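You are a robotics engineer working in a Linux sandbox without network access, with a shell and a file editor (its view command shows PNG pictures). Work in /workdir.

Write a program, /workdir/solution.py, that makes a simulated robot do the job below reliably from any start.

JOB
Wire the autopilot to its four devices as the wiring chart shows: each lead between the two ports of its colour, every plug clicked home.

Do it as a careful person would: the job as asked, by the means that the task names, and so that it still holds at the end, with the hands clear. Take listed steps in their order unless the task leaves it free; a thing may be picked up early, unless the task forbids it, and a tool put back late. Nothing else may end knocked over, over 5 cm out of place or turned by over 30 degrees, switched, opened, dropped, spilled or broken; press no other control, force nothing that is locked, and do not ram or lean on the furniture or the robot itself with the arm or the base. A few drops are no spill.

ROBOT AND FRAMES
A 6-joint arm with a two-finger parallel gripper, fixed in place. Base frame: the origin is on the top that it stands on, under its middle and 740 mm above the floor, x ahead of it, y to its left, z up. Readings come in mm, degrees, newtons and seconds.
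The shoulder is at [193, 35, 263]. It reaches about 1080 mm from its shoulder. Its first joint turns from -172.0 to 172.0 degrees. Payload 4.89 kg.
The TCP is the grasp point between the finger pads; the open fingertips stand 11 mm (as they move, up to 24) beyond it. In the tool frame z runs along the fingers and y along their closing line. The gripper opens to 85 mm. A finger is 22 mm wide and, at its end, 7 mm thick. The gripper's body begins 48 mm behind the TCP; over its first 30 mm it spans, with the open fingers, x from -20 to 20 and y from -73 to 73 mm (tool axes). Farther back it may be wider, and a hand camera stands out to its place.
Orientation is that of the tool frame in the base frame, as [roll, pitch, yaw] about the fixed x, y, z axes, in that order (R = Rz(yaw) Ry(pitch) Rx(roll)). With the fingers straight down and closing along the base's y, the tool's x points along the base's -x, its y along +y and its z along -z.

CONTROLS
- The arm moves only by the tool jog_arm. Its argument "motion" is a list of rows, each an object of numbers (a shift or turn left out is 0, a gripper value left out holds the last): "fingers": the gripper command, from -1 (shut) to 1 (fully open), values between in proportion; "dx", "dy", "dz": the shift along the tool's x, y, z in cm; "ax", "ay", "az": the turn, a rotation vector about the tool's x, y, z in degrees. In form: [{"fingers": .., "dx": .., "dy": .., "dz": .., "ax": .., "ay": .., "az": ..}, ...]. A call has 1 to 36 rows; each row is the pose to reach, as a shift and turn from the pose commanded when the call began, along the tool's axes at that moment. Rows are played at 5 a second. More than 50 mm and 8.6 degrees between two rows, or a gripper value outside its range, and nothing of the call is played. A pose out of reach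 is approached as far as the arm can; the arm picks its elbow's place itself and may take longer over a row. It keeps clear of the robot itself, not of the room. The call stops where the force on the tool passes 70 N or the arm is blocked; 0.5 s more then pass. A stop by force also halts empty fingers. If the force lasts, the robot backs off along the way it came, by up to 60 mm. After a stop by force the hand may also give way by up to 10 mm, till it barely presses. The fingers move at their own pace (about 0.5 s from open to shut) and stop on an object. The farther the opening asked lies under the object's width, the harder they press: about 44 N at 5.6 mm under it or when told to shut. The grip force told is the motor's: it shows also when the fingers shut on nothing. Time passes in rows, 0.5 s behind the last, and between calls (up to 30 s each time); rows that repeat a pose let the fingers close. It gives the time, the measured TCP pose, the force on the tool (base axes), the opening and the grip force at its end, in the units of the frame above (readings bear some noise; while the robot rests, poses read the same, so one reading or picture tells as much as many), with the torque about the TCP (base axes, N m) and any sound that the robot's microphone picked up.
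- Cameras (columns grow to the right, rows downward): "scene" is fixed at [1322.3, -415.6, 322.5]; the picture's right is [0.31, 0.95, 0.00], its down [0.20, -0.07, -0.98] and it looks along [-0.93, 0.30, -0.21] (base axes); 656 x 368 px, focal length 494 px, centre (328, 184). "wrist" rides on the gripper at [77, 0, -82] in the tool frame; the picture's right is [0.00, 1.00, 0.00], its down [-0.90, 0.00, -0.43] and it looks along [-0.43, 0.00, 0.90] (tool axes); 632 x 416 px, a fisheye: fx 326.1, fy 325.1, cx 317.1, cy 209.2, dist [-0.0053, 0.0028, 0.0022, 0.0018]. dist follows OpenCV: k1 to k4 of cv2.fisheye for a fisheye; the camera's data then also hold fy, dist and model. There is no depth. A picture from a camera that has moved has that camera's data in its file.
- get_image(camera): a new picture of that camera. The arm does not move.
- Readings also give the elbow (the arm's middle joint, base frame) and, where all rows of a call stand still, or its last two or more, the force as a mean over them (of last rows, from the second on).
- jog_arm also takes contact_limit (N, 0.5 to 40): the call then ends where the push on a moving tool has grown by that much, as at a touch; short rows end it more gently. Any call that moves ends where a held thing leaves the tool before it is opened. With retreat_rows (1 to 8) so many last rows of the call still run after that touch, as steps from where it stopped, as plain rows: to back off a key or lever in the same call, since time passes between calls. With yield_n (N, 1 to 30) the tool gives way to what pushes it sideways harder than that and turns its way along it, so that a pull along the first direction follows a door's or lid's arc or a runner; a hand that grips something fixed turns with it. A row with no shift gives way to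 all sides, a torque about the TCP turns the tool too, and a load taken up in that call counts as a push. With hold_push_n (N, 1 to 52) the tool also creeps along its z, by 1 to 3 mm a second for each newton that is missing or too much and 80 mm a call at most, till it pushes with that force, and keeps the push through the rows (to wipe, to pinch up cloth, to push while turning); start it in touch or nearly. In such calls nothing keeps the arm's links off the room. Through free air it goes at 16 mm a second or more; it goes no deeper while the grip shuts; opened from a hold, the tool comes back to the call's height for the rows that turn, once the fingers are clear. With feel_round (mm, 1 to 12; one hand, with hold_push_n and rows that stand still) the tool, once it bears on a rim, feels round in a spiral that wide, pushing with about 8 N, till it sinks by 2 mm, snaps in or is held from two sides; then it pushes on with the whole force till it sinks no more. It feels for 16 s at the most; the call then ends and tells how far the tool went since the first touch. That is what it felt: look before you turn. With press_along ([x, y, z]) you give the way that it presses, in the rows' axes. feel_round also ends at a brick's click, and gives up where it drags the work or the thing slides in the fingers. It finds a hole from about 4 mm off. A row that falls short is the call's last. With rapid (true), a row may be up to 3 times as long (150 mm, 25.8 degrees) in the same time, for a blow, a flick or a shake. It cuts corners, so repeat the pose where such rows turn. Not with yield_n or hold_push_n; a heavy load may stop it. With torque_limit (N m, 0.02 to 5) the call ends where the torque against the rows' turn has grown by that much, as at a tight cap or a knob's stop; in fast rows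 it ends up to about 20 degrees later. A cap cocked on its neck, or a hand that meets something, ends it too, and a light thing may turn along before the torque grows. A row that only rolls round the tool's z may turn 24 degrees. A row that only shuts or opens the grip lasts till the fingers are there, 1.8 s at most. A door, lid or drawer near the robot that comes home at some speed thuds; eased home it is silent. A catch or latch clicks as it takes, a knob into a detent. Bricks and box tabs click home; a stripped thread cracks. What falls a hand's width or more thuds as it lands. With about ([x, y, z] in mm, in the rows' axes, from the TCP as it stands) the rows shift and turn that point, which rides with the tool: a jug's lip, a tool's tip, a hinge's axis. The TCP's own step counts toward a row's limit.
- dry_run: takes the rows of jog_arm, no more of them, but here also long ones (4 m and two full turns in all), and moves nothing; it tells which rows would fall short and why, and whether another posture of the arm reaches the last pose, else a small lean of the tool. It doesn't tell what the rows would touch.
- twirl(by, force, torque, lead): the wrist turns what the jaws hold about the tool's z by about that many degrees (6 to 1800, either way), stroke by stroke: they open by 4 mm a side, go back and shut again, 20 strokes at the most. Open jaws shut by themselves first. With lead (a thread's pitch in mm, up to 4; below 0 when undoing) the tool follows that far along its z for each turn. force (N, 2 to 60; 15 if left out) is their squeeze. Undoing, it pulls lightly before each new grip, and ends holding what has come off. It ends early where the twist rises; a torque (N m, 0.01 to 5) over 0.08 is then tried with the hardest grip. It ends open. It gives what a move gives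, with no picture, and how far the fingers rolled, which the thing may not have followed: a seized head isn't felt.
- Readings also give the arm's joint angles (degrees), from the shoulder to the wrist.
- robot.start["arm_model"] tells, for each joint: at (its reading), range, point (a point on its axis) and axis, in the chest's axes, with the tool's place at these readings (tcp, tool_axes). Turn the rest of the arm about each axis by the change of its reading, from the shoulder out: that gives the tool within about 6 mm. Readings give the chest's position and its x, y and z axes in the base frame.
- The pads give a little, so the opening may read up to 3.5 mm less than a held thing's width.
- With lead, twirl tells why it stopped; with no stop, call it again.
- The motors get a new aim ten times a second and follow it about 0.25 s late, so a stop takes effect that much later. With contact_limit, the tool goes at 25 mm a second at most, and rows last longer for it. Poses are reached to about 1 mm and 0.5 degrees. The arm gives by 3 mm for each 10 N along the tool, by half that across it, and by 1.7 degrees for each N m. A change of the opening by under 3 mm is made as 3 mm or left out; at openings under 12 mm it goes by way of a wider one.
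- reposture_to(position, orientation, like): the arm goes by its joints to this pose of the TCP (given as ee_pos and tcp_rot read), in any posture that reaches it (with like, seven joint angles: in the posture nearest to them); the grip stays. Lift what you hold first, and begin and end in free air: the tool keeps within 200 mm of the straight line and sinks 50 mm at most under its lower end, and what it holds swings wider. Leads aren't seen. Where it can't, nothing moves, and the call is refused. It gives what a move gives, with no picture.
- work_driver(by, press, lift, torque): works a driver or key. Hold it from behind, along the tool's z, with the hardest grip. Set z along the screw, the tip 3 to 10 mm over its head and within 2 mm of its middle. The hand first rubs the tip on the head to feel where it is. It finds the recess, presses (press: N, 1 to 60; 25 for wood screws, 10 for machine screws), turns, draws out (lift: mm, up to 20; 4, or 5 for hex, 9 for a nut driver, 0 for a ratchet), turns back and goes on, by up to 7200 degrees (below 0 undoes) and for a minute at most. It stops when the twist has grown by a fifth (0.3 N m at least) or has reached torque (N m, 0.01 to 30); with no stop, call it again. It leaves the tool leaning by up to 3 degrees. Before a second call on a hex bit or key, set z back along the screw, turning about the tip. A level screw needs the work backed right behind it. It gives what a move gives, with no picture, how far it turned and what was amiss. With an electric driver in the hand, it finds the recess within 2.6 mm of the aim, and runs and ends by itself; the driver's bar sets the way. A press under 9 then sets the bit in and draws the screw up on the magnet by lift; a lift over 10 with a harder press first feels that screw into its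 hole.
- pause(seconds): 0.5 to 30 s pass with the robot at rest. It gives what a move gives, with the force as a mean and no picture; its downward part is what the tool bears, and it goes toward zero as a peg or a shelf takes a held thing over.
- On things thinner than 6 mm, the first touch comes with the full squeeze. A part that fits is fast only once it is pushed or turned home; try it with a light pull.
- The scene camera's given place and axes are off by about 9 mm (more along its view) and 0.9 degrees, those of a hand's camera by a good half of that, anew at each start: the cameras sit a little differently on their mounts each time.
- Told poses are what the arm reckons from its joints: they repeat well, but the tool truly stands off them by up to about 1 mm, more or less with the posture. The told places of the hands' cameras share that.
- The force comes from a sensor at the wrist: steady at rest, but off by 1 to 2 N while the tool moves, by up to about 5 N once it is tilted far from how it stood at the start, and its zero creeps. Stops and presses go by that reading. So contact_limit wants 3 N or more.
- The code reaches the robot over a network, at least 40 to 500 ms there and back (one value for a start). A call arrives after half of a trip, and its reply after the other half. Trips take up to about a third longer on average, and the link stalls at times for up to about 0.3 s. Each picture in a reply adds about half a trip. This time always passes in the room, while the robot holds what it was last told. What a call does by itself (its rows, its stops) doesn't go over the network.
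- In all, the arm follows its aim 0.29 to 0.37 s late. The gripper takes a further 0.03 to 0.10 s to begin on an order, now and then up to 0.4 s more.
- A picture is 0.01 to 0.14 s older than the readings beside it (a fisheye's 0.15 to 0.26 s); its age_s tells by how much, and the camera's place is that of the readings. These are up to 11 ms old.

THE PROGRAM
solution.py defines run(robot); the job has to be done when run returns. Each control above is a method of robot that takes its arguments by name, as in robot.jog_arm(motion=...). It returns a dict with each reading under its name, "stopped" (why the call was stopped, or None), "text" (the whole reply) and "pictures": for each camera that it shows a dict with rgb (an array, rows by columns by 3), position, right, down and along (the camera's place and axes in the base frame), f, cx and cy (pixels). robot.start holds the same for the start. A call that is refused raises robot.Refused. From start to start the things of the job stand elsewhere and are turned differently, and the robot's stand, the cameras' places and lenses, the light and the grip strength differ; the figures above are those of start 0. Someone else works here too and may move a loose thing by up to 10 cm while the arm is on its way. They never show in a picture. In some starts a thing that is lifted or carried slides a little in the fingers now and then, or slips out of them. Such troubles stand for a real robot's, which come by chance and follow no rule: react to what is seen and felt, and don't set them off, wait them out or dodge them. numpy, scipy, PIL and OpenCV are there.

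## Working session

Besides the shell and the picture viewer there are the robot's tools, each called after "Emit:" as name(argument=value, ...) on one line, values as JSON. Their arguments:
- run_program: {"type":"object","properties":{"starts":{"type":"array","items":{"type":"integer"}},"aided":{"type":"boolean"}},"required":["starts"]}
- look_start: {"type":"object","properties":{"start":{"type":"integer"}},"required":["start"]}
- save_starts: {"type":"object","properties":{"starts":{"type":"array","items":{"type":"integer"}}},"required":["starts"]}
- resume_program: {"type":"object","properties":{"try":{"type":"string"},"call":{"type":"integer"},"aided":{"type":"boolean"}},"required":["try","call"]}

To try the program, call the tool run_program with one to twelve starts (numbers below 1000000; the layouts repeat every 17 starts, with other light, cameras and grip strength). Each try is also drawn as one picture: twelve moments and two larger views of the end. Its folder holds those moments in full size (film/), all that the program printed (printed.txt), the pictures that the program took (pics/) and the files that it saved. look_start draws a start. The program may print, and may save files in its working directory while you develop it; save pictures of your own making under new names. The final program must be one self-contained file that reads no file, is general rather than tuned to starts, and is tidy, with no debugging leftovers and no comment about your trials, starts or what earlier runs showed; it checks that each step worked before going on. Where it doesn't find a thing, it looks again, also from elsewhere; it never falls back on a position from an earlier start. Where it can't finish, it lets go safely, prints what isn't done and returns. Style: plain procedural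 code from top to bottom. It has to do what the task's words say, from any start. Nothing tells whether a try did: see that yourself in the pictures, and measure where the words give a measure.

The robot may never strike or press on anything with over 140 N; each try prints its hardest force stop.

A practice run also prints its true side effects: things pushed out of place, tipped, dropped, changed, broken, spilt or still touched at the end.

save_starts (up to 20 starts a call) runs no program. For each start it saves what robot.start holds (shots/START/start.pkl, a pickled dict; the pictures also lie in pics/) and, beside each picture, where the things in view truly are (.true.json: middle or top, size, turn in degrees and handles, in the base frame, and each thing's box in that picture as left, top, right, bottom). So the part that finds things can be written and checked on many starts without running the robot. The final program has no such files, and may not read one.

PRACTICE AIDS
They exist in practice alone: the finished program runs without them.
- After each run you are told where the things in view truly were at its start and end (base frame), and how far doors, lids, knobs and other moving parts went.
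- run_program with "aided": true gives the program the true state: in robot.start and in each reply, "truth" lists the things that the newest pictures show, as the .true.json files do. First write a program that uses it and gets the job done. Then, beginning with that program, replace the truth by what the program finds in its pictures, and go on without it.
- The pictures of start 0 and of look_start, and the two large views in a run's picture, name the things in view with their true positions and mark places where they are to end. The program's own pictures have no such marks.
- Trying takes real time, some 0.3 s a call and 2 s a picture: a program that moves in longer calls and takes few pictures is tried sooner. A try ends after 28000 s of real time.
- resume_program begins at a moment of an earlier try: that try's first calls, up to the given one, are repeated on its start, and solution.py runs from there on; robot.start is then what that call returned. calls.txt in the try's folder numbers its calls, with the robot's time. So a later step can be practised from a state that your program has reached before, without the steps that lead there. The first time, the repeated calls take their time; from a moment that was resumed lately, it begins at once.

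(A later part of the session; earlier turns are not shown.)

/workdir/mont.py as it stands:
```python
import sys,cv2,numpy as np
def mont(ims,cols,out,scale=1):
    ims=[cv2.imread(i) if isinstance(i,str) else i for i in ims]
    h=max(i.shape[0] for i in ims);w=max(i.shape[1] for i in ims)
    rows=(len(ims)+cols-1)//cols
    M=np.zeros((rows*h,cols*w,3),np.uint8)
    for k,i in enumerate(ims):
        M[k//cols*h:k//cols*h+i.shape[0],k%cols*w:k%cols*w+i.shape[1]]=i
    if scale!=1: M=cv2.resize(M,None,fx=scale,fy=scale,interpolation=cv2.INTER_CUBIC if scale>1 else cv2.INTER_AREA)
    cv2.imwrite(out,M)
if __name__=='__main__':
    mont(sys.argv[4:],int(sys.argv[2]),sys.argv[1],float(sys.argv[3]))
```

View /workdir/tmp/a.png

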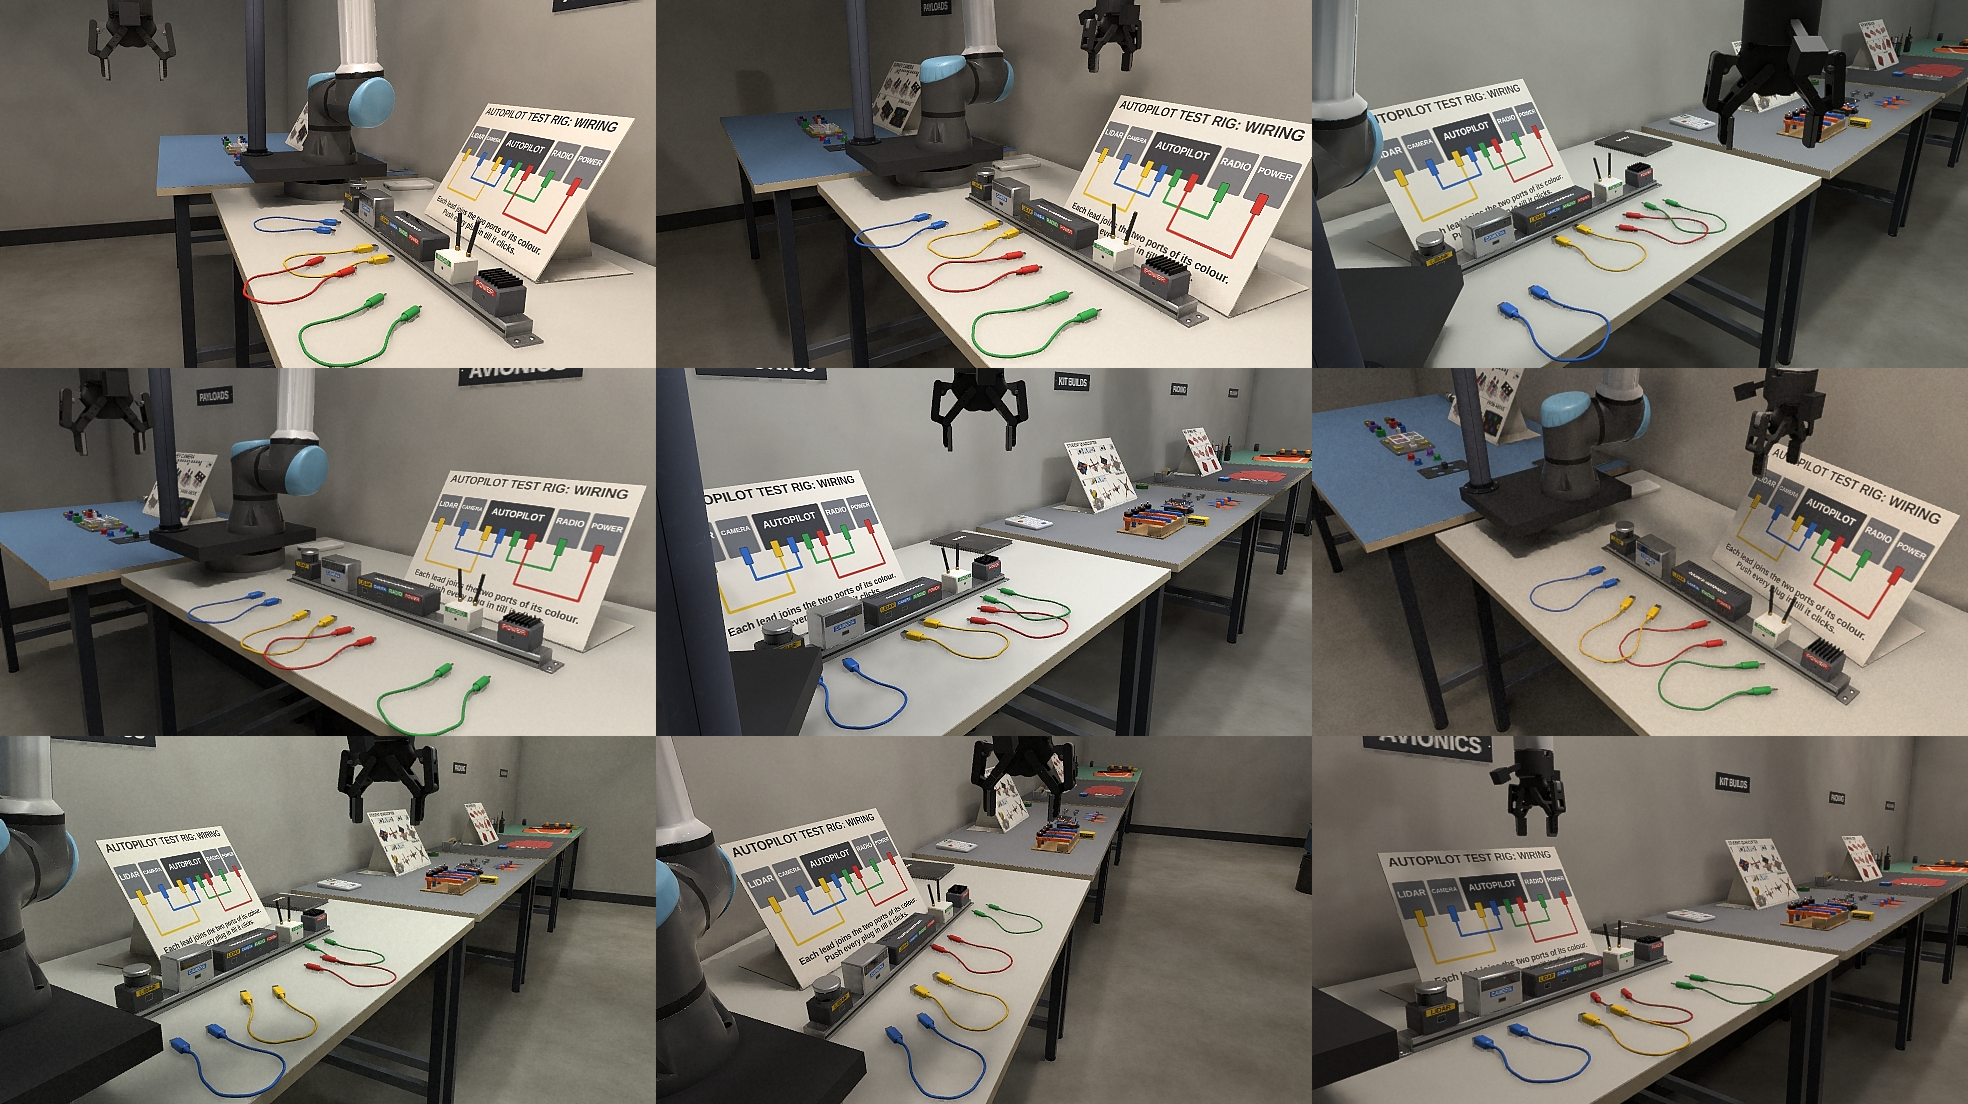

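View /workdir/tmp/b.png

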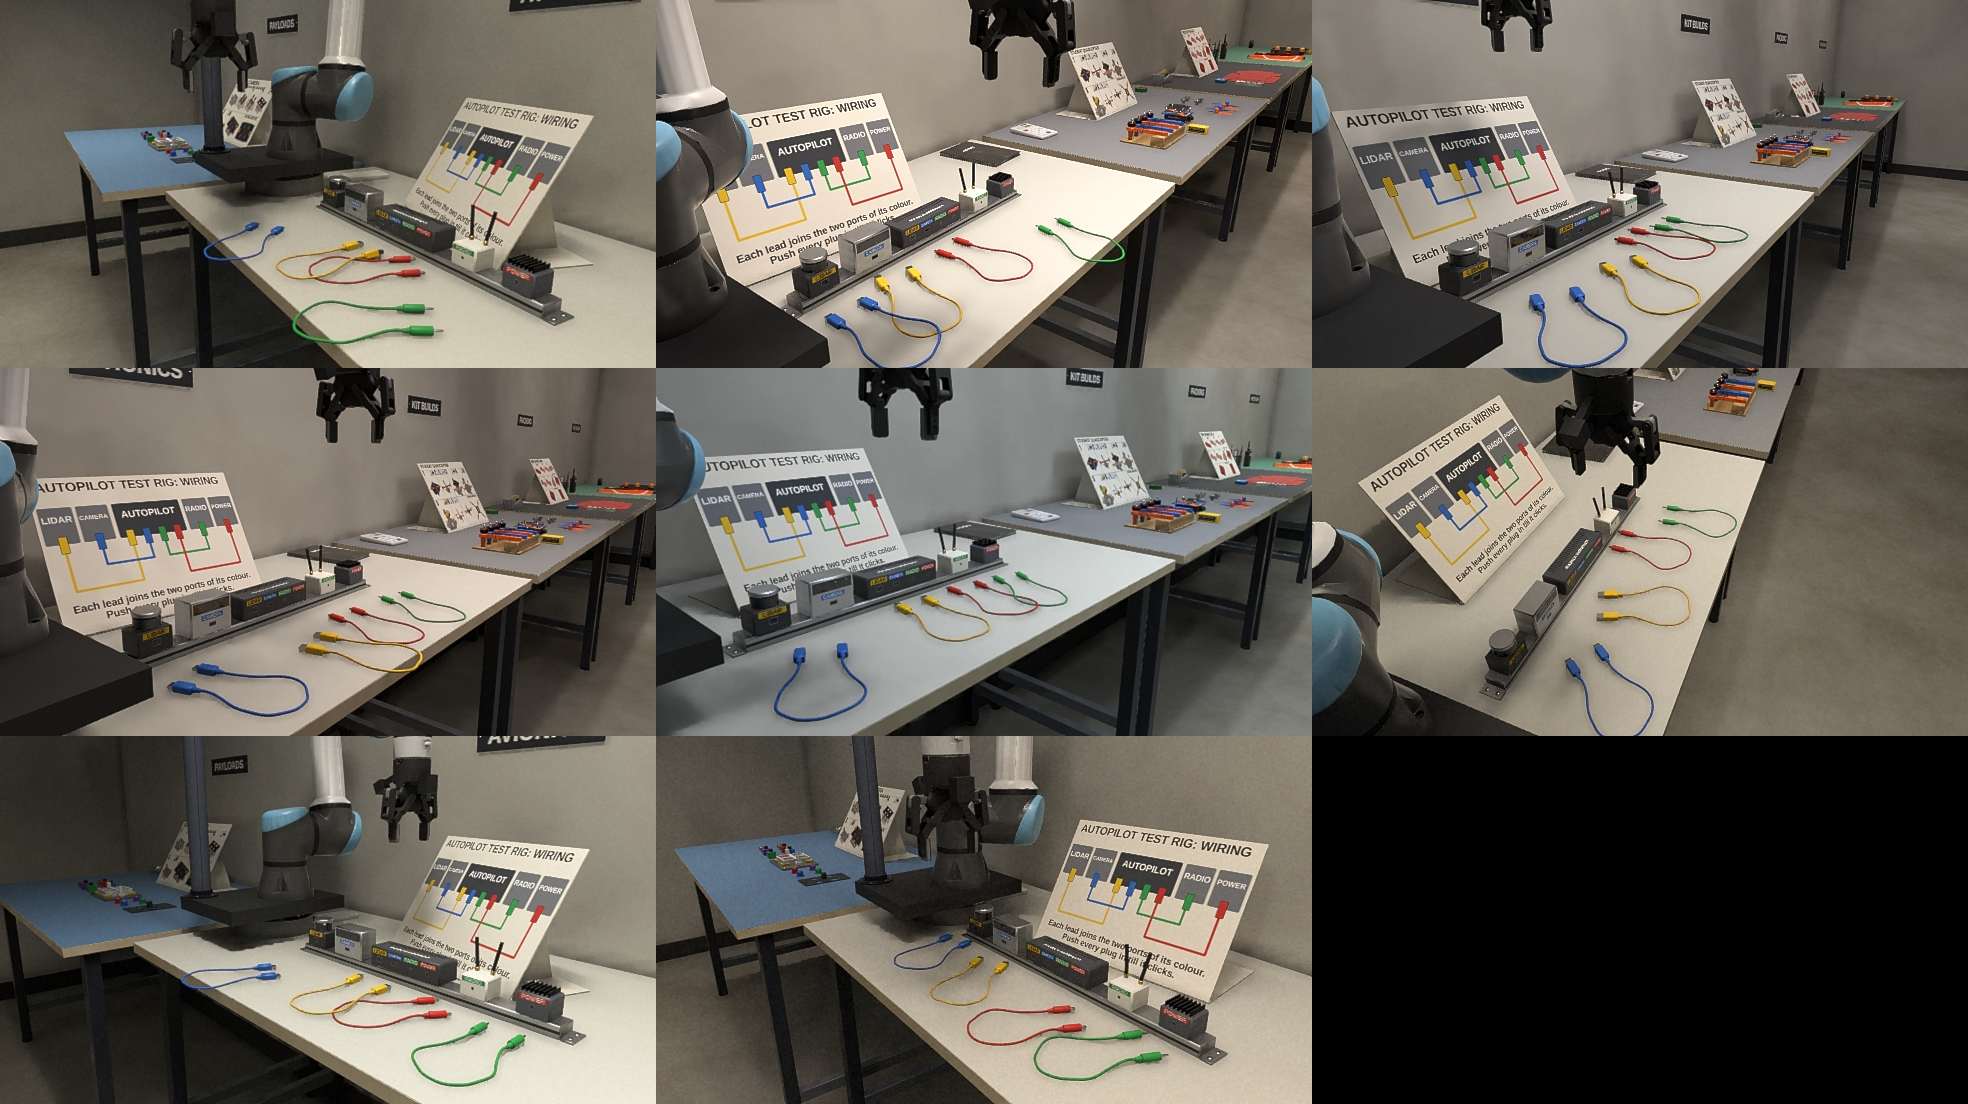

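View /workdir/tmp/c.png

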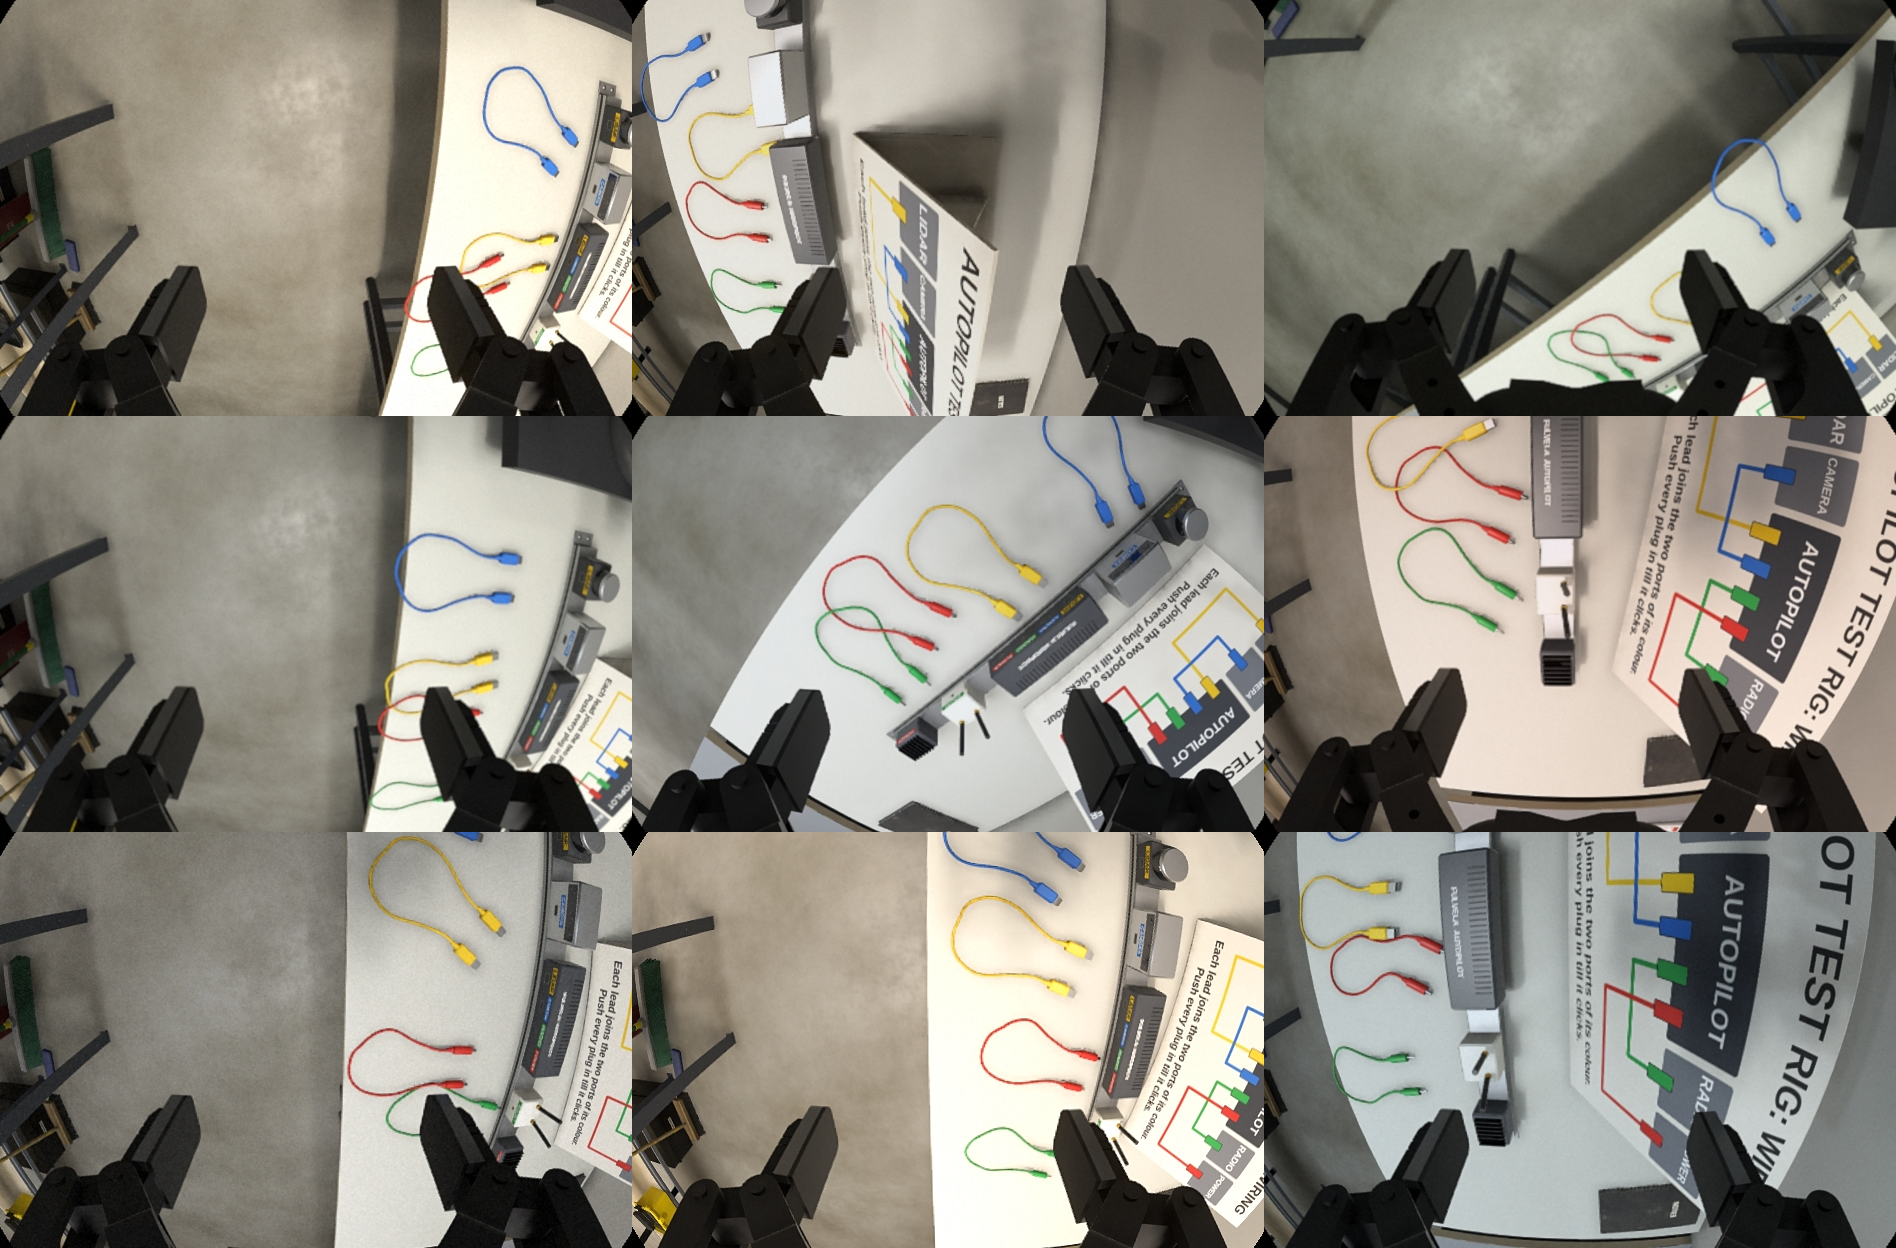

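```bash
cd /workdir; python3 -c "
import pickle,json
for s in range(17):
    d=pickle.load(open(f'shots/{s}/start.pkl','rb'))
    print('==',s,d['ee_pos'],d['tcp_rot'],d['joint angles'],d['chest position'],d['pictures']['scene']['position'],d['pictures']['scene']['f'],d['pictures']['scene']['rgb'].shape,d['pictures']['wrist']['f'],d['pictures']['wrist']['rgb'].shape, d['pictures']['wrist']['position']-d['ee_pos'],d['pictures']['wrist']['along'])
    seen=set()
    for c in ['scene','wrist']:
        for t in json.load(open(f'shots/{s}/pics/000_{c}.true.json'))['things']:
            k=(t['name'],tuple(t['centre']))
            if k in seen or 'lead' in t['name']: continue
            seen.add(k); print('   ',t['name'],t['centre'],t.get('size'),t.get('yaw'),t.get('tilt'))
"
```

```text
== 0 [321.1, -463.2, 322.4] [180.0, 0.0, -180.0] [-75.2, 5.7, 0.0, 102.4, 108.0, 90.0, -75.2] [0.1, 0.1, 263.1] [1322.3 -415.6  322.5] 493.9 (368, 656, 3) 326.1 (416, 632, 3) [-76.1   0.1  82.4] [ 4.298e-01  4.000e-04 -9.030e-01]
    yellow plug [495.0, -69.0, 7.0] [16.0, 13.0, 53.0] 5.0 90
    yellow plug [555.0, -63.0, 7.0] [16.0, 13.0, 53.0] 4.0 90
    blue plug [313.0, -79.0, 6.0] [16.0, 12.0, 49.0] -31.0 90
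    blue plug [364.0, -109.0, 6.0] [16.0, 12.0, 49.0] -31.0 90
    green plug [703.0, -137.0, 7.0] [13.0, 13.0, 54.0] 31.0 90
    green plug [754.0, -105.0, 7.0] [13.0, 13.0, 54.0] 31.0 90
    red plug [531.0, -177.0, 7.0] [13.0, 13.0, 50.0] 28.0 89
    red plug [592.0, -142.0, 7.0] [13.0, 13.0, 50.0] 23.0 90
== 1 [451.2, 198.5, 324.5] [-180.0, 0.0, -180.0] [9.1, -7.6, 0.0, 115.1, 107.5, 90.0, 9.1] [-0.0, 0.0, 262.9] [1243.9 -570.7  393.1] 500.2 (368, 656, 3) 326.1 (416, 632, 3) [-76.6   0.4  81.9] [ 4.312e-01  2.000e-04 -9.023e-01]
    yellow plug [410.0, -62.0, 7.0] [16.0, 13.0, 53.0] 10.0 90
    yellow plug [469.0, -52.0, 7.0] [16.0, 13.0, 53.0] 10.0 90
    blue plug [295.0, -171.0, 6.0] [16.0, 12.0, 49.0] 11.0 90
    blue plug [354.0, -160.0, 6.0] [16.0, 12.0, 49.0] 11.0 90
    green plug [716.0, -129.0, 7.0] [13.0, 13.0, 54.0] 3.0 90
    green plug [776.0, -126.0, 7.0] [13.0, 13.0, 54.0] 3.0 90
    red plug [558.0, -107.0, 7.0] [13.0, 13.0, 50.0] -8.0 90
    red plug [618.0, -115.0, 7.0] [13.0, 13.0, 50.0] -8.0 90
    wiring chart [673.0, 154.0, 133.0] [420.0, 193.0, 265.0] -3.0 0
== 2 [50.8, -614.2, 314.4] [-180.0, 0.0, 179.9] [-103.5, 17.0, 0.0, 89.8, 106.8, 90.0, -103.4] [0.1, -0.0, 263.2] [-446.3 -442.9  469.6] 475.1 (368, 656, 3) 326.1 (416, 632, 3) [-78.4   0.5  82. ] [ 0.4308 -0.001  -0.9024]
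    yellow plug [382.0, -332.0, 7.0] [16.0, 13.0, 53.0] -39.0 90
    yellow plug [428.0, -370.0, 7.0] [16.0, 13.0, 53.0] -39.0 90
    blue plug [169.0, -271.0, 6.0] [16.0, 12.0, 49.0] -43.0 90
    blue plug [213.0, -312.0, 6.0] [16.0, 12.0, 49.0] -43.0 90
    green plug [534.0, -515.0, 7.0] [13.0, 13.0, 54.0] -49.0 89
    green plug [548.0, -566.0, 7.0] [13.0, 13.0, 54.0] -45.0 90
    red plug [429.0, -459.0, 7.0] [13.0, 13.0, 50.0] -19.0 90
    red plug [487.0, -476.0, 7.0] [13.0, 13.0, 50.0] -16.0 90
== 3 [259.7, -421.5, 324.9] [179.9, 0.0, 180.0] [-81.4, -3.5, 0.0, 111.4, 107.8, 90.0, -81.3] [0.1, -0.2, 263.0] [1148.4 -722.4  355.3] 497.1 (368, 656, 3) 326.1 (416, 632, 3) [-77.8  -0.5  82.3] [ 0.4303  0.0018 -0.9027]
    yellow plug [434.0, -156.0, 7.0] [16.0, 13.0, 53.0] 13.0 90
    yellow plug [492.0, -138.0, 7.0] [16.0, 13.0, 53.0] 12.0 90
    blue plug [271.0, -151.0, 6.0] [16.0, 12.0, 49.0] -1.0 90
    blue plug [331.0, -151.0, 6.0] [16.0, 12.0, 49.0] -1.0 90
    green plug [755.0, -139.0, 7.0] [13.0, 13.0, 54.0] 5.0 90
    green plug [814.0, -133.0, 7.0] [13.0, 13.0, 54.0] 5.0 90
    red plug [546.0, -149.0, 6.0] [13.0, 13.0, 50.0] -10.0 90
    red plug [604.0, -153.0, 7.0] [13.0, 13.0, 50.0] -8.0 90
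== 4 [319.5, -446.0, 350.2] [180.0, 0.0, 180.0] [-74.8, 2.4, 0.0, 101.7, 104.1, 90.0, -74.8] [-0.0, 0.0, 263.1] [-470.2 -351.1  402.4] 505.5 (368, 656, 3) 326.1 (416, 632, 3) [-76.4  -0.3  82.3] [ 0.4298  0.0012 -0.9029]
    yellow plug [370.0, -331.0, 7.0] [16.0, 13.0, 53.0] -32.0 90
    yellow plug [421.0, -363.0, 7.0] [16.0, 13.0, 53.0] -32.0 90
    blue plug [242.0, -182.0, 6.0] [16.0, 12.0, 49.0] -57.0 90
    blue plug [275.0, -232.0, 6.0] [16.0, 12.0, 49.0] -57.0 90
    green plug [531.0, -489.0, 7.0] [13.0, 13.0, 54.0] -47.0 90
    green plug [573.0, -533.0, 7.0] [13.0, 13.0, 54.0] -46.0 90
    red plug [421.0, -454.0, 7.0] [13.0, 13.0, 50.0] -26.0 90
    red plug [475.0, -480.0, 7.0] [13.0, 13.0, 50.0] -26.0 89
== 5 [632.4, 25.2, 334.8] [-180.0, 0.0, -180.0] [-11.0, 10.7, 0.0, 94.6, 105.3, 90.0, -11.0] [-0.0, 0.0, 263.0] [1057.8 -650.5  623.6] 505.5 (368, 656, 3) 326.1 (416, 632, 3) [-76.9  -0.4  82.2] [ 0.4305  0.     -0.9025]
    yellow plug [431.0, -121.0, 7.0] [16.0, 13.0, 53.0] 20.0 90
    yellow plug [488.0, -101.0, 7.0] [16.0, 13.0, 53.0] 19.0 90
    blue plug [292.0, -97.0, 6.0] [16.0, 12.0, 49.0] -7.0 90
    blue plug [352.0, -103.0, 6.0] [16.0, 12.0, 49.0] -7.0 90
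    green plug [708.0, -71.0, 7.0] [13.0, 13.0, 54.0] -34.0 90
    green plug [759.0, -104.0, 7.0] [13.0, 13.0, 54.0] -33.0 90
    red plug [574.0, -59.0, 7.0] [13.0, 13.0, 50.0] -21.0 90
    red plug [629.0, -77.0, 7.0] [13.0, 13.0, 50.0] -30.0 90
    wiring chart [647.0, 206.0, 133.0] [420.0, 193.0, 265.0] -9.0 0
== 6 [475.2, -341.0, 324.3] [-180.0, 0.0, 180.0] [-53.8, 6.3, 0.0, 101.3, 107.7, 90.0, -53.8] [-0.0, -0.1, 263.1] [-168.2 -634.8  353.6] 479.3 (368, 656, 3) 326.1 (416, 632, 3) [-77.3   0.4  82.3] [ 0.4295  0.002  -0.903 ]
    yellow plug [416.0, -109.0, 7.0] [16.0, 13.0, 53.0] -36.0 90
    yellow plug [464.0, -144.0, 7.0] [16.0, 13.0, 53.0] -36.0 90
    blue plug [241.0, -137.0, 6.0] [16.0, 12.0, 49.0] -14.0 90
    blue plug [299.0, -151.0, 6.0] [16.0, 12.0, 49.0] -14.0 90
    green plug [711.0, -48.0, 7.0] [13.0, 13.0, 54.0] -18.0 90
    green plug [768.0, -67.0, 7.0] [13.0, 13.0, 54.0] -18.0 90
    red plug [604.0, -127.0, 7.0] [13.0, 13.0, 50.0] -2.0 90
    red plug [664.0, -129.0, 7.0] [13.0, 13.0, 50.0] -2.0 90
== 7 [432.4, -321.8, 353.9] [180.0, 0.0, -180.0] [-56.6, -1.0, 0.0, 104.6, 103.6, 90.0, -56.7] [-0.1, -0.1, 262.9] [-179.2 -496.3  487. ] 430.7 (368, 656, 3) 326.1 (416, 632, 3) [-77.1  -0.7  82.2] [ 0.4304  0.0021 -0.9026]
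    yellow plug [414.0, -147.0, 7.0] [16.0, 13.0, 53.0] -19.0 90
    yellow plug [470.0, -167.0, 7.0] [16.0, 13.0, 53.0] -19.0 90
    blue plug [288.0, -167.0, 6.0] [16.0, 12.0, 49.0] -31.0 90
    blue plug [339.0, -198.0, 6.0] [16.0, 12.0, 49.0] -31.0 90
    green plug [793.0, -115.0, 7.0] [13.0, 13.0, 54.0] -20.0 90
    green plug [849.0, -135.0, 7.0] [13.0, 13.0, 54.0] -20.0 90
    red plug [578.0, -101.0, 7.0] [13.0, 13.0, 50.0] -15.0 90
    red plug [636.0, -117.0, 7.0] [13.0, 13.0, 50.0] -15.0 90
== 8 [588.0, 70.8, 305.6] [-180.0, 0.1, -180.0] [-7.0, 6.5, 0.0, 104.1, 110.6, 90.0, -6.9] [0.0, -0.2, 263.0] [ -80.  -728.8  320.3] 505.5 (368, 656, 3) 326.1 (416, 632, 3) [-78.    0.2  82.4] [ 4.309e-01  9.000e-04 -9.024e-01]
    yellow plug [474.0, -183.0, 7.0] [16.0, 13.0, 53.0] -8.0 90
    yellow plug [534.0, -192.0, 7.0] [16.0, 13.0, 53.0] -8.0 90
    blue plug [314.0, -126.0, 6.0] [16.0, 12.0, 49.0] -3.0 90
    blue plug [374.0, -129.0, 6.0] [16.0, 12.0, 49.0] -3.0 90
    green plug [719.0, -198.0, 7.0] [13.0, 13.0, 54.0] 6.0 90
    green plug [779.0, -191.0, 7.0] [13.0, 13.0, 54.0] 6.0 90
    red plug [558.0, -115.0, 7.0] [13.0, 13.0, 50.0] -29.0 90
    red plug [610.0, -145.0, 7.0] [13.0, 13.0, 50.0] -29.0 90
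    wiring chart [545.0, 152.0, 133.0] [420.0, 193.0, 265.0] 0.0 0
== 9 [366.2, -312.2, 300.9] [-180.0, 0.0, 180.0] [-63.4, -6.6, 0.0, 117.8, 111.2, 90.0, -63.4] [-0.1, -0.0, 263.2] [1223.3 -602.8  344.9] 496.0 (368, 656, 3) 326.1 (416, 632, 3) [-76.    0.4  82.4] [ 0.4295 -0.0012 -0.903 ]
    yellow plug [490.0, -103.0, 7.0] [16.0, 13.0, 53.0] 3.0 90
    yellow plug [547.0, -98.0, 9.0] [16.0, 13.0, 53.0] 3.0 90
    blue plug [293.0, -222.0, 6.0] [16.0, 12.0, 49.0] 36.0 90
    blue plug [341.0, -187.0, 6.0] [16.0, 12.0, 49.0] 36.0 90
    green plug [740.0, -162.0, 7.0] [13.0, 13.0, 54.0] -31.0 90
    green plug [791.0, -193.0, 7.0] [13.0, 13.0, 54.0] -31.0 90
    red plug [590.0, -62.0, 7.0] [13.0, 13.0, 50.0] -27.0 91
    red plug [644.0, -87.0, 7.0] [13.0, 13.0, 50.0] -25.0 90
== 10 [437.5, -284.4, 377.3] [180.0, -0.1, -179.9] [-53.4, -4.4, 0.0, 104.3, 99.8, 90.1, -53.5] [0.0, -0.1, 262.9] [-118.6 -649.6  475.5] 499.6 (368, 656, 3) 326.1 (416, 632, 3) [-76.6  -0.9  82.4] [ 0.4281 -0.0011 -0.9037]
    yellow plug [368.0, -59.0, 7.0] [16.0, 13.0, 53.0] -21.0 90
    yellow plug [424.0, -80.0, 7.0] [16.0, 13.0, 53.0] -21.0 90
    blue plug [253.0, -83.0, 6.0] [16.0, 12.0, 49.0] -2.0 90
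    blue plug [314.0, -87.0, 6.0] [16.0, 12.0, 49.0] 1.0 89
    green plug [721.0, -173.0, 7.0] [13.0, 13.0, 54.0] -15.0 90
    green plug [778.0, -188.0, 7.0] [13.0, 13.0, 54.0] -15.0 90
    red plug [512.0, -75.0, 7.0] [13.0, 13.0, 50.0] 6.0 90
    red plug [571.0, -69.0, 7.0] [13.0, 13.0, 50.0] 6.0 90
== 11 [501.5, 93.4, 367.9] [-179.9, 0.0, 179.9] [-5.3, -7.3, 0.0, 108.2, 100.9, 90.1, -5.2] [0.0, 0.0, 262.9] [-161.4 -563.8  340.7] 484.8 (368, 656, 3) 326.1 (416, 632, 3) [-75.7   0.5  80.5] [ 0.4314 -0.0031 -0.9022]
    yellow plug [465.0, -126.0, 7.0] [16.0, 13.0, 53.0] -27.0 90
    yellow plug [519.0, -153.0, 7.0] [16.0, 13.0, 53.0] -27.0 90
    blue plug [318.0, -103.0, 6.0] [16.0, 12.0, 49.0] -34.0 90
    blue plug [368.0, -136.0, 6.0] [16.0, 12.0, 49.0] -34.0 90
    green plug [696.0, -98.0, 6.0] [13.0, 13.0, 54.0] 8.0 90
    green plug [754.0, -94.0, 7.0] [13.0, 13.0, 54.0] 4.0 90
    red plug [591.0, -77.0, 7.0] [13.0, 13.0, 50.0] 6.0 90
    red plug [650.0, -70.0, 7.0] [13.0, 13.0, 50.0] 7.0 90
    wiring chart [451.0, 173.0, 133.0] [420.0, 193.0, 265.0] 1.0 0
== 12 [602.7, -147.5, 344.9] [179.9, 0.0, 180.0] [-29.0, 9.0, 0.0, 95.2, 104.0, 89.9, -29.1] [-0.2, -0.0, 263.2] [-128.7 -656.8  326.7] 505.5 (368, 656, 3) 326.1 (416, 632, 3) [-76.3  -0.1  82.2] [ 0.4303  0.003  -0.9027]
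    yellow plug [470.0, -173.0, 7.0] [16.0, 13.0, 53.0] 17.0 90
    yellow plug [528.0, -156.0, 7.0] [16.0, 13.0, 53.0] 17.0 90
    blue plug [256.0, -120.0, 6.0] [16.0, 12.0, 49.0] 19.0 90
    blue plug [313.0, -100.0, 6.0] [16.0, 12.0, 49.0] 20.0 90
    green plug [780.0, -118.0, 7.0] [13.0, 13.0, 54.0] -15.0 90
    green plug [838.0, -134.0, 7.0] [13.0, 13.0, 54.0] -15.0 90
    red plug [615.0, -109.0, 7.0] [13.0, 13.0, 50.0] -8.0 90
    red plug [675.0, -117.0, 7.0] [13.0, 13.0, 50.0] -8.0 90
== 13 [370.4, -281.5, 326.9] [179.9, 0.0, 180.0] [-60.9, -10.6, 0.0, 117.2, 106.4, 90.0, -60.9] [0.0, -0.2, 263.0] [ -59.  -778.3  343.1] 505.5 (368, 656, 3) 326.1 (416, 632, 3) [-77.5  -0.3  82.3] [ 4.302e-01  8.000e-04 -9.027e-01]
    yellow plug [500.0, -117.0, 7.0] [16.0, 13.0, 53.0] -7.0 90
    yellow plug [560.0, -125.0, 7.0] [16.0, 13.0, 53.0] -7.0 90
    blue plug [279.0, -145.0, 6.0] [16.0, 12.0, 49.0] -33.0 90
    blue plug [330.0, -178.0, 6.0] [16.0, 12.0, 49.0] -33.0 90
    green plug [748.0, -135.0, 6.0] [13.0, 13.0, 54.0] -18.0 90
    green plug [803.0, -155.0, 7.0] [13.0, 13.0, 54.0] -22.0 90
    red plug [632.0, -116.0, 7.0] [13.0, 13.0, 50.0] -2.0 90
    red plug [696.0, -130.0, 7.0] [13.0, 13.0, 50.0] -9.0 90
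== 14 [432.3, -196.5, 360.2] [-179.9, 0.0, 179.9] [-46.3, -11.6, 0.0, 113.0, 101.4, 90.1, -46.3] [0.1, 0.0, 263.0] [ -66.7 -453.3  700.6] 442.8 (368, 656, 3) 326.1 (416, 632, 3) [-76.4   0.3  82.3] [ 0.429  -0.0013 -0.9033]
    yellow plug [451.0, -171.0, 7.0] [16.0, 13.0, 53.0] 24.0 90
    yellow plug [506.0, -146.0, 7.0] [16.0, 13.0, 53.0] 24.0 90
    blue plug [316.0, -160.0, 6.0] [16.0, 12.0, 49.0] -34.0 90
    blue plug [366.0, -194.0, 6.0] [16.0, 12.0, 49.0] -34.0 90
    green plug [787.0, -178.0, 7.0] [13.0, 13.0, 54.0] 9.0 90
    green plug [846.0, -168.0, 7.0] [13.0, 13.0, 54.0] 9.0 90
    red plug [646.0, -103.0, 7.0] [13.0, 13.0, 50.0] 3.0 90
    red plug [706.0, -100.0, 7.0] [13.0, 13.0, 50.0] 3.0 90
== 15 [459.6, 26.5, 277.2] [-180.0, 0.0, 180.0] [-15.7, -10.9, 0.0, 125.1, 114.3, 90.0, -15.7] [0.0, -0.1, 263.0] [1137.5 -768.9  344.9] 505.5 (368, 656, 3) 326.1 (416, 632, 3) [-76.7  -0.5  82.3] [ 0.4312 -0.0019 -0.9023]
    yellow plug [464.0, -129.0, 7.0] [16.0, 13.0, 53.0] 11.0 90
    yellow plug [537.0, -132.0, 7.0] [16.0, 13.0, 53.0] 1.0 90
    blue plug [287.0, -220.0, 6.0] [16.0, 12.0, 49.0] -26.0 90
    blue plug [341.0, -246.0, 6.0] [16.0, 12.0, 49.0] -26.0 90
    green plug [751.0, -135.0, 7.0] [13.0, 13.0, 54.0] 2.0 90
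    green plug [811.0, -133.0, 7.0] [13.0, 13.0, 54.0] 2.0 90
    red plug [627.0, -111.0, 7.0] [13.0, 13.0, 50.0] -33.0 90
    red plug [677.0, -144.0, 7.0] [13.0, 13.0, 50.0] -33.0 90
    wiring chart [558.0, 149.0, 133.0] [420.0, 193.0, 265.0] -19.0 0
== 16 [416.1, -253.1, 277.1] [180.0, -0.1, -180.0] [-53.2, -5.2, 0.0, 120.4, 115.2, 90.1, -53.3] [0.1, -0.1, 262.7] [1114.8 -689.9  449.3] 505.5 (368, 656, 3) 326.1 (416, 632, 3) [-77.6  -0.9  82.2] [ 4.282e-01 -6.000e-04 -9.037e-01]
    yellow plug [324.0, -142.0, 7.0] [16.0, 13.0, 53.0] 26.0 90
    yellow plug [378.0, -116.0, 7.0] [16.0, 13.0, 53.0] 26.0 90
    blue plug [168.0, -119.0, 6.0] [16.0, 12.0, 49.0] 14.0 90
    blue plug [226.0, -104.0, 6.0] [16.0, 12.0, 49.0] 14.0 90
    green plug [700.0, -104.0, 7.0] [13.0, 13.0, 54.0] -25.0 90
    green plug [755.0, -129.0, 7.0] [13.0, 13.0, 54.0] -25.0 90
    red plug [575.0, -137.0, 7.0] [13.0, 13.0, 50.0] -28.0 90
    red plug [628.0, -166.0, 7.0] [13.0, 13.0, 50.0] -28.0 90
```

```bash
cd /workdir; cat > lib.py <<'E'
import numpy as np, cv2, pickle
from scipy.spatial.transform import Rotation as Rot

def pose_of(r):
    return np.array(r['ee_pos'], float), Rot.from_euler('xyz', r['tcp_rot'], degrees=True).as_matrix()

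def tool_R(heading, tilt, flip=False):
    """heading: direction (deg) the hand faces; tilt: lean of z toward heading. flip False: camera behind."""
    h = np.radians(heading); t = np.radians(tilt)
    f = np.array([np.cos(h), np.sin(h), 0]); up = np.array([0, 0, 1.])
    z = f*np.sin(t) - up*np.cos(t)
    x = -(f*np.cos(t) + up*np.sin(t))
    if flip: x = -x
    return np.column_stack([x, np.cross(z, x), z])

def rows_to(p0, R0, p1, R1, step=40, turn=7.5, fingers=None):
    d = R0.T @ (np.asarray(p1) - p0); rv = Rot.from_matrix(R0.T @ R1).as_rotvec(degrees=True)
    n = int(max(1, np.ceil(np.linalg.norm(d)/step), np.ceil(np.linalg.norm(rv)/turn)))
    rows = []
    for k in range(1, n+1):
        a = k/n
        r = dict(dx=d[0]*a/10, dy=d[1]*a/10, dz=d[2]*a/10, ax=rv[0]*a, ay=rv[1]*a, az=rv[2]*a)
        r = {k: float(v) for k, v in r.items()}
        if fingers is not None: r['fingers'] = fingers
        rows.append(r)
    return rows
E
cat > explore1.py <<'E'
import time
def run(robot):
    S = {'r': robot.start}
    log = []
    def go(p, R, **k):
        p0, R0 = pose_of(S['r'])
        rows = rows_to(p0, R0, p, R)
        S['r'] = robot.jog_arm(motion=rows, **k)
        print(S['r']['text']); print(list(S['r'].keys()), list(S['r'].get('pictures', {}).keys()))
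    def snap():
        r = robot.get_image(camera='wrist')
        print(r['text'], list(r.keys()))
        log.append((S['r'], r))
    go([550, -200, 300], tool_R(90, 0)); snap()
    go([550, -120, 200], tool_R(90, 0)); snap()
    for x in [330, 430, 550, 680, 780]:
        go([x, -70, 90], tool_R(90, 20)); snap()
    pickle.dump(log, open('log.pkl', 'wb'))
E
cat lib.py explore1.py > solution.py
```

```text
(no output)
```

Emit:
run_program(starts=[0], aided=true)

```text
start 0: the program ran to its end; ended at 22 s after 14 calls; force stops 0; side effects: none; picture: runs/003_start0/film.png
truly, at the start (base frame, mm): yellow lead middle [534.0, -171.0, 3.0]; yellow plug middle [495.0, -69.0, 7.0], turned 5.0 degrees; yellow plug middle [555.0, -63.0, 7.0], turned 4.0 degrees; blue lead middle [286.0, -183.0, 3.0]; blue plug middle [313.0, -79.0, 6.0], turned -31.0 degrees; blue plug middle [364.0, -109.0, 6.0], turned -31.0 degrees; green lead middle [784.0, -212.0, 3.0]; green plug middle [703.0, -137.0, 7.0], turned 31.0 degrees; green plug middle [754.0, -105.0, 7.0], turned 31.0 degrees; red lead middle [608.0, -254.0, 3.0]; red plug middle [531.0, -177.0, 7.0], turned 28.0 degrees; red plug middle [592.0, -142.0, 7.0], turned 23.0 degrees
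truly, at the end (base frame, mm): yellow lead middle [534.0, -171.0, 3.0]; yellow plug middle [495.0, -69.0, 7.0], turned 5.0 degrees; yellow plug middle [555.0, -63.0, 7.0], turned 4.0 degrees; blue lead middle [286.0, -183.0, 3.0]; blue plug middle [313.0, -79.0, 6.0], turned -31.0 degrees; blue plug middle [364.0, -109.0, 6.0], turned -31.0 degrees; green lead middle [784.0, -212.0, 3.0]; green plug middle [703.0, -137.0, 7.0], turned 31.0 degrees; green plug middle [754.0, -105.0, 7.0], turned 31.0 degrees; red lead middle [608.0, -254.0, 3.0]; red plug middle [531.0, -177.0, 7.0], turned 28.0 degrees; red plug middle [592.0, -142.0, 7.0], turned 23.0 degrees; wiring chart middle [509.0, 248.0, 133.0], turned -4.0 degrees; notebook middle [1060.0, 263.0, 7.0], turned 4.0 degrees
z of: [300.0, -40.0]
chest position: [0.1, 0.1, 263.1]
chest axes: [[1.0, 0.0, 0.0], [0.0, 1.0, 0.0], [0.0, 0.0, 1.0]]
['stopped', 'text', 'clock', 'ee_pos', 'tcp_rot', 'wrist_force', 'moment', 'grip_width', 'gripper_force', 'joint angles', 'elbow', "joints allow a turn about the tool's z of", 'chest position', 'chest axes', 'truth', 'pictures'] []
taken ['stopped', 'text', 'taken', 'truth', 'pictures']
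clock: 15.1
ee_pos: [549.5, -70.7, 89.2]
tcp_rot: [179.7, 20.2, -90.3]
wrist_force: [0.2, 0.2, 0.5]
moment: [-0.05, 0.01, 0.0]
grip_width: 85.2
gripper_force: 0.1
joint angles: [-32.6, 23.3, 0.0, 120.7, 132.6, 73.2, -124.0]
elbow: [204.9, -84.9, 652.9]
joints allow a turn about the tool's z of: [300.0, -50.0]
chest position: [0.1, 0.1, 263.1]
chest axes: [[1.0, 0.0, 0.0], [0.0, 1.0, 0.0], [0.0, 0.0, 1.0]]
['stopped', 'text', 'clock', 'ee_pos', 'tcp_rot', 'wrist_force', 'moment', 'grip_width', 'gripper_force', 'joint angles', 'elbow', "joints allow a turn about the tool's z of", 'chest position', 'chest axes', 'truth', 'pictures'] []
taken ['stopped', 'text', 'taken', 'truth', 'pictures']
clock: 17.9
ee_pos: [680.6, -70.1, 91.0]
tcp_rot: [180.0, 19.8, -90.0]
wrist_force: [0.5, 0.1, 0.2]
moment: [-0.02, 0.05, 0.02]
grip_width: 85.2
gripper_force: 0.1
joint angles: [-25.9, 35.5, 0.0, 99.1, 125.6, 72.2, -117.3]
elbow: [284.9, -101.0, 608.9]
joints allow a turn about the tool's z of: [290.0, -50.0]
chest position: [0.1, 0.1, 263.1]
chest axes: [[1.0, 0.0, 0.0], [0.0, 1.0, 0.0], [0.0, 0.0, 1.0]]
['stopped', 'text', 'clock', 'ee_pos', 'tcp_rot', 'wrist_force', 'moment', 'grip_width', 'gripper_force', 'joint angles', 'elbow', "joints allow a turn about the tool's z of", 'chest position', 'chest axes', 'truth', 'pictures'] []
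taken ['stopped', 'text', 'taken', 'truth', 'pictures']
clock: 20.5
ee_pos: [779.7, -70.2, 90.6]
tcp_rot: [180.0, 19.8, -90.0]
wrist_force: [0.3, 0.7, 0.8]
moment: [-0.11, 0.04, 0.01]
grip_width: 85.2
gripper_force: 0.0
joint angles: [-22.4, 45.8, 0.0, 79.6, 117.7, 71.7, -113.7]
elbow: [344.0, -110.1, 559.1]
joints allow a turn about the tool's z of: [290.0, -60.0]
chest position: [0.1, 0.1, 263.1]
chest axes: [[1.0, 0.0, 0.0], [0.0, 1.0, 0.0], [0.0, 0.0, 1.0]]
['stopped', 'text', 'clock', 'ee_pos', 'tcp_rot', 'wrist_force', 'moment', 'grip_width', 'gripper_force', 'joint angles', 'elbow', "joints allow a turn about the tool's z of", 'chest position', 'chest axes', 'truth', 'pictures'] []
taken ['stopped', 'text', 'taken', 'truth', 'pictures']
```

```bash
cd /workdir; ls -R runs/003_start0; cat runs/003_start0/calls.txt; head -40 runs/003_start0/printed.txt; python3 mont.py tmp/a.png 2 1.5 runs/003_start0/pics/*wrist.png
```

```text
runs/003_start0:
calls.txt
film
film.png
log.pkl
pics
printed.txt
solution.py

runs/003_start0/film:
00_0s.png
01_0s.png
02_6s.png
03_6s.png
04_6s.png
05_12s.png
06_12s.png
07_18s.png
08_18s.png
09_18s.png
10_22s.png
11_22s.png

runs/003_start0/pics:
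000_scene.json
000_scene.png
000_wrist.json
000_wrist.png
002_wrist.json
002_wrist.png
005_wrist.json
005_wrist.png
007_wrist.json
007_wrist.png
010_wrist.json
010_wrist.png
012_wrist.json
012_wrist.png
015_wrist.json
015_wrist.png
017_wrist.json
017_wrist.png
1 3.4 s jog_arm
2 3.9 s get_image
3 6.2 s jog_arm
4 6.9 s get_image
5 9.7 s jog_arm
6 10.2 s get_image
7 12.3 s jog_arm
8 12.8 s get_image
9 15.1 s jog_arm
10 15.6 s get_image
11 17.9 s jog_arm
12 18.4 s get_image
13 20.5 s jog_arm
14 21.1 s get_image
clock: 3.4
ee_pos: [550.6, -200.1, 299.9]
tcp_rot: [179.8, -0.1, -90.2]
wrist_force: [-0.2, -0.3, -0.2]
moment: [0.04, -0.03, 0.0]
grip_width: 85.2
gripper_force: 0.0
joint angles: [-36.7, 6.5, 0.0, 104.9, 111.3, 90.2, -126.5]
elbow: [103.0, -23.1, 685.0]
joints allow a turn about the tool's z of: [300.0, -40.0]
chest position: [0.1, 0.1, 263.1]
chest axes: [[1.0, 0.0001, 0.0], [-0.0001, 1.0, 0.0], [0.0, 0.0, 1.0]]
['stopped', 'text', 'clock', 'ee_pos', 'tcp_rot', 'wrist_force', 'moment', 'grip_width', 'gripper_force', 'joint angles', 'elbow', "joints allow a turn about the tool's z of", 'chest position', 'chest axes', 'truth', 'pictures'] []
taken ['stopped', 'text', 'taken', 'truth', 'pictures']
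clock: 6.2
ee_pos: [549.3, -119.7, 200.5]
tcp_rot: [-179.7, 0.2, -89.8]
wrist_force: [0.4, -0.1, 0.0]
moment: [0.02, 0.03, 0.01]
grip_width: 85.2
gripper_force: 0.1
joint angles: [-29.3, 10.1, 0.0, 117.6, 127.8, 89.7, -119.5]
elbow: [128.0, -30.0, 681.0]
joints allow a turn about the tool's z of: [290.0, -50.0]
chest position: [0.1, 0.1, 263.1]
chest axes: [[1.0, 0.0, 0.0], [0.0, 1.0, 0.0], [0.0, 0.0, 1.0]]
['stopped', 'text', 'clock', 'ee_pos', 'tcp_rot', 'wrist_force', 'moment', 'grip_width', 'gripper_force', 'joint angles', 'elbow', "joints allow a turn about the tool's z of", 'chest position', 'chest axes', 'truth', 'pictures'] []
taken ['stopped', 'text', 'taken', 'truth', 'pictures']
clock: 9.7
ee_pos: [330.7, -70.1, 90.4]
tcp_rot: [-179.8, 19.9, -89.9]
wrist_force: [0.4, 0.5, 0.6]
moment: [-0.05, 0.06, 0.02]
grip_width: 85.2
gripper_force: 0.0
joint angles: [-55.1, -1.1, 0.0, 151.8, 134.1, 78.6, -146.8]
elbow: [61.0, 11.1, 687.9]
joints allow a turn about the tool's z of: [320.0, -20.0]
chest position: [0.1, 0.1, 263.1]
chest axes: [[1.0, 0.0, 0.0], [0.0, 1.0, 0.0], [0.0, 0.0, 1.0]]
```

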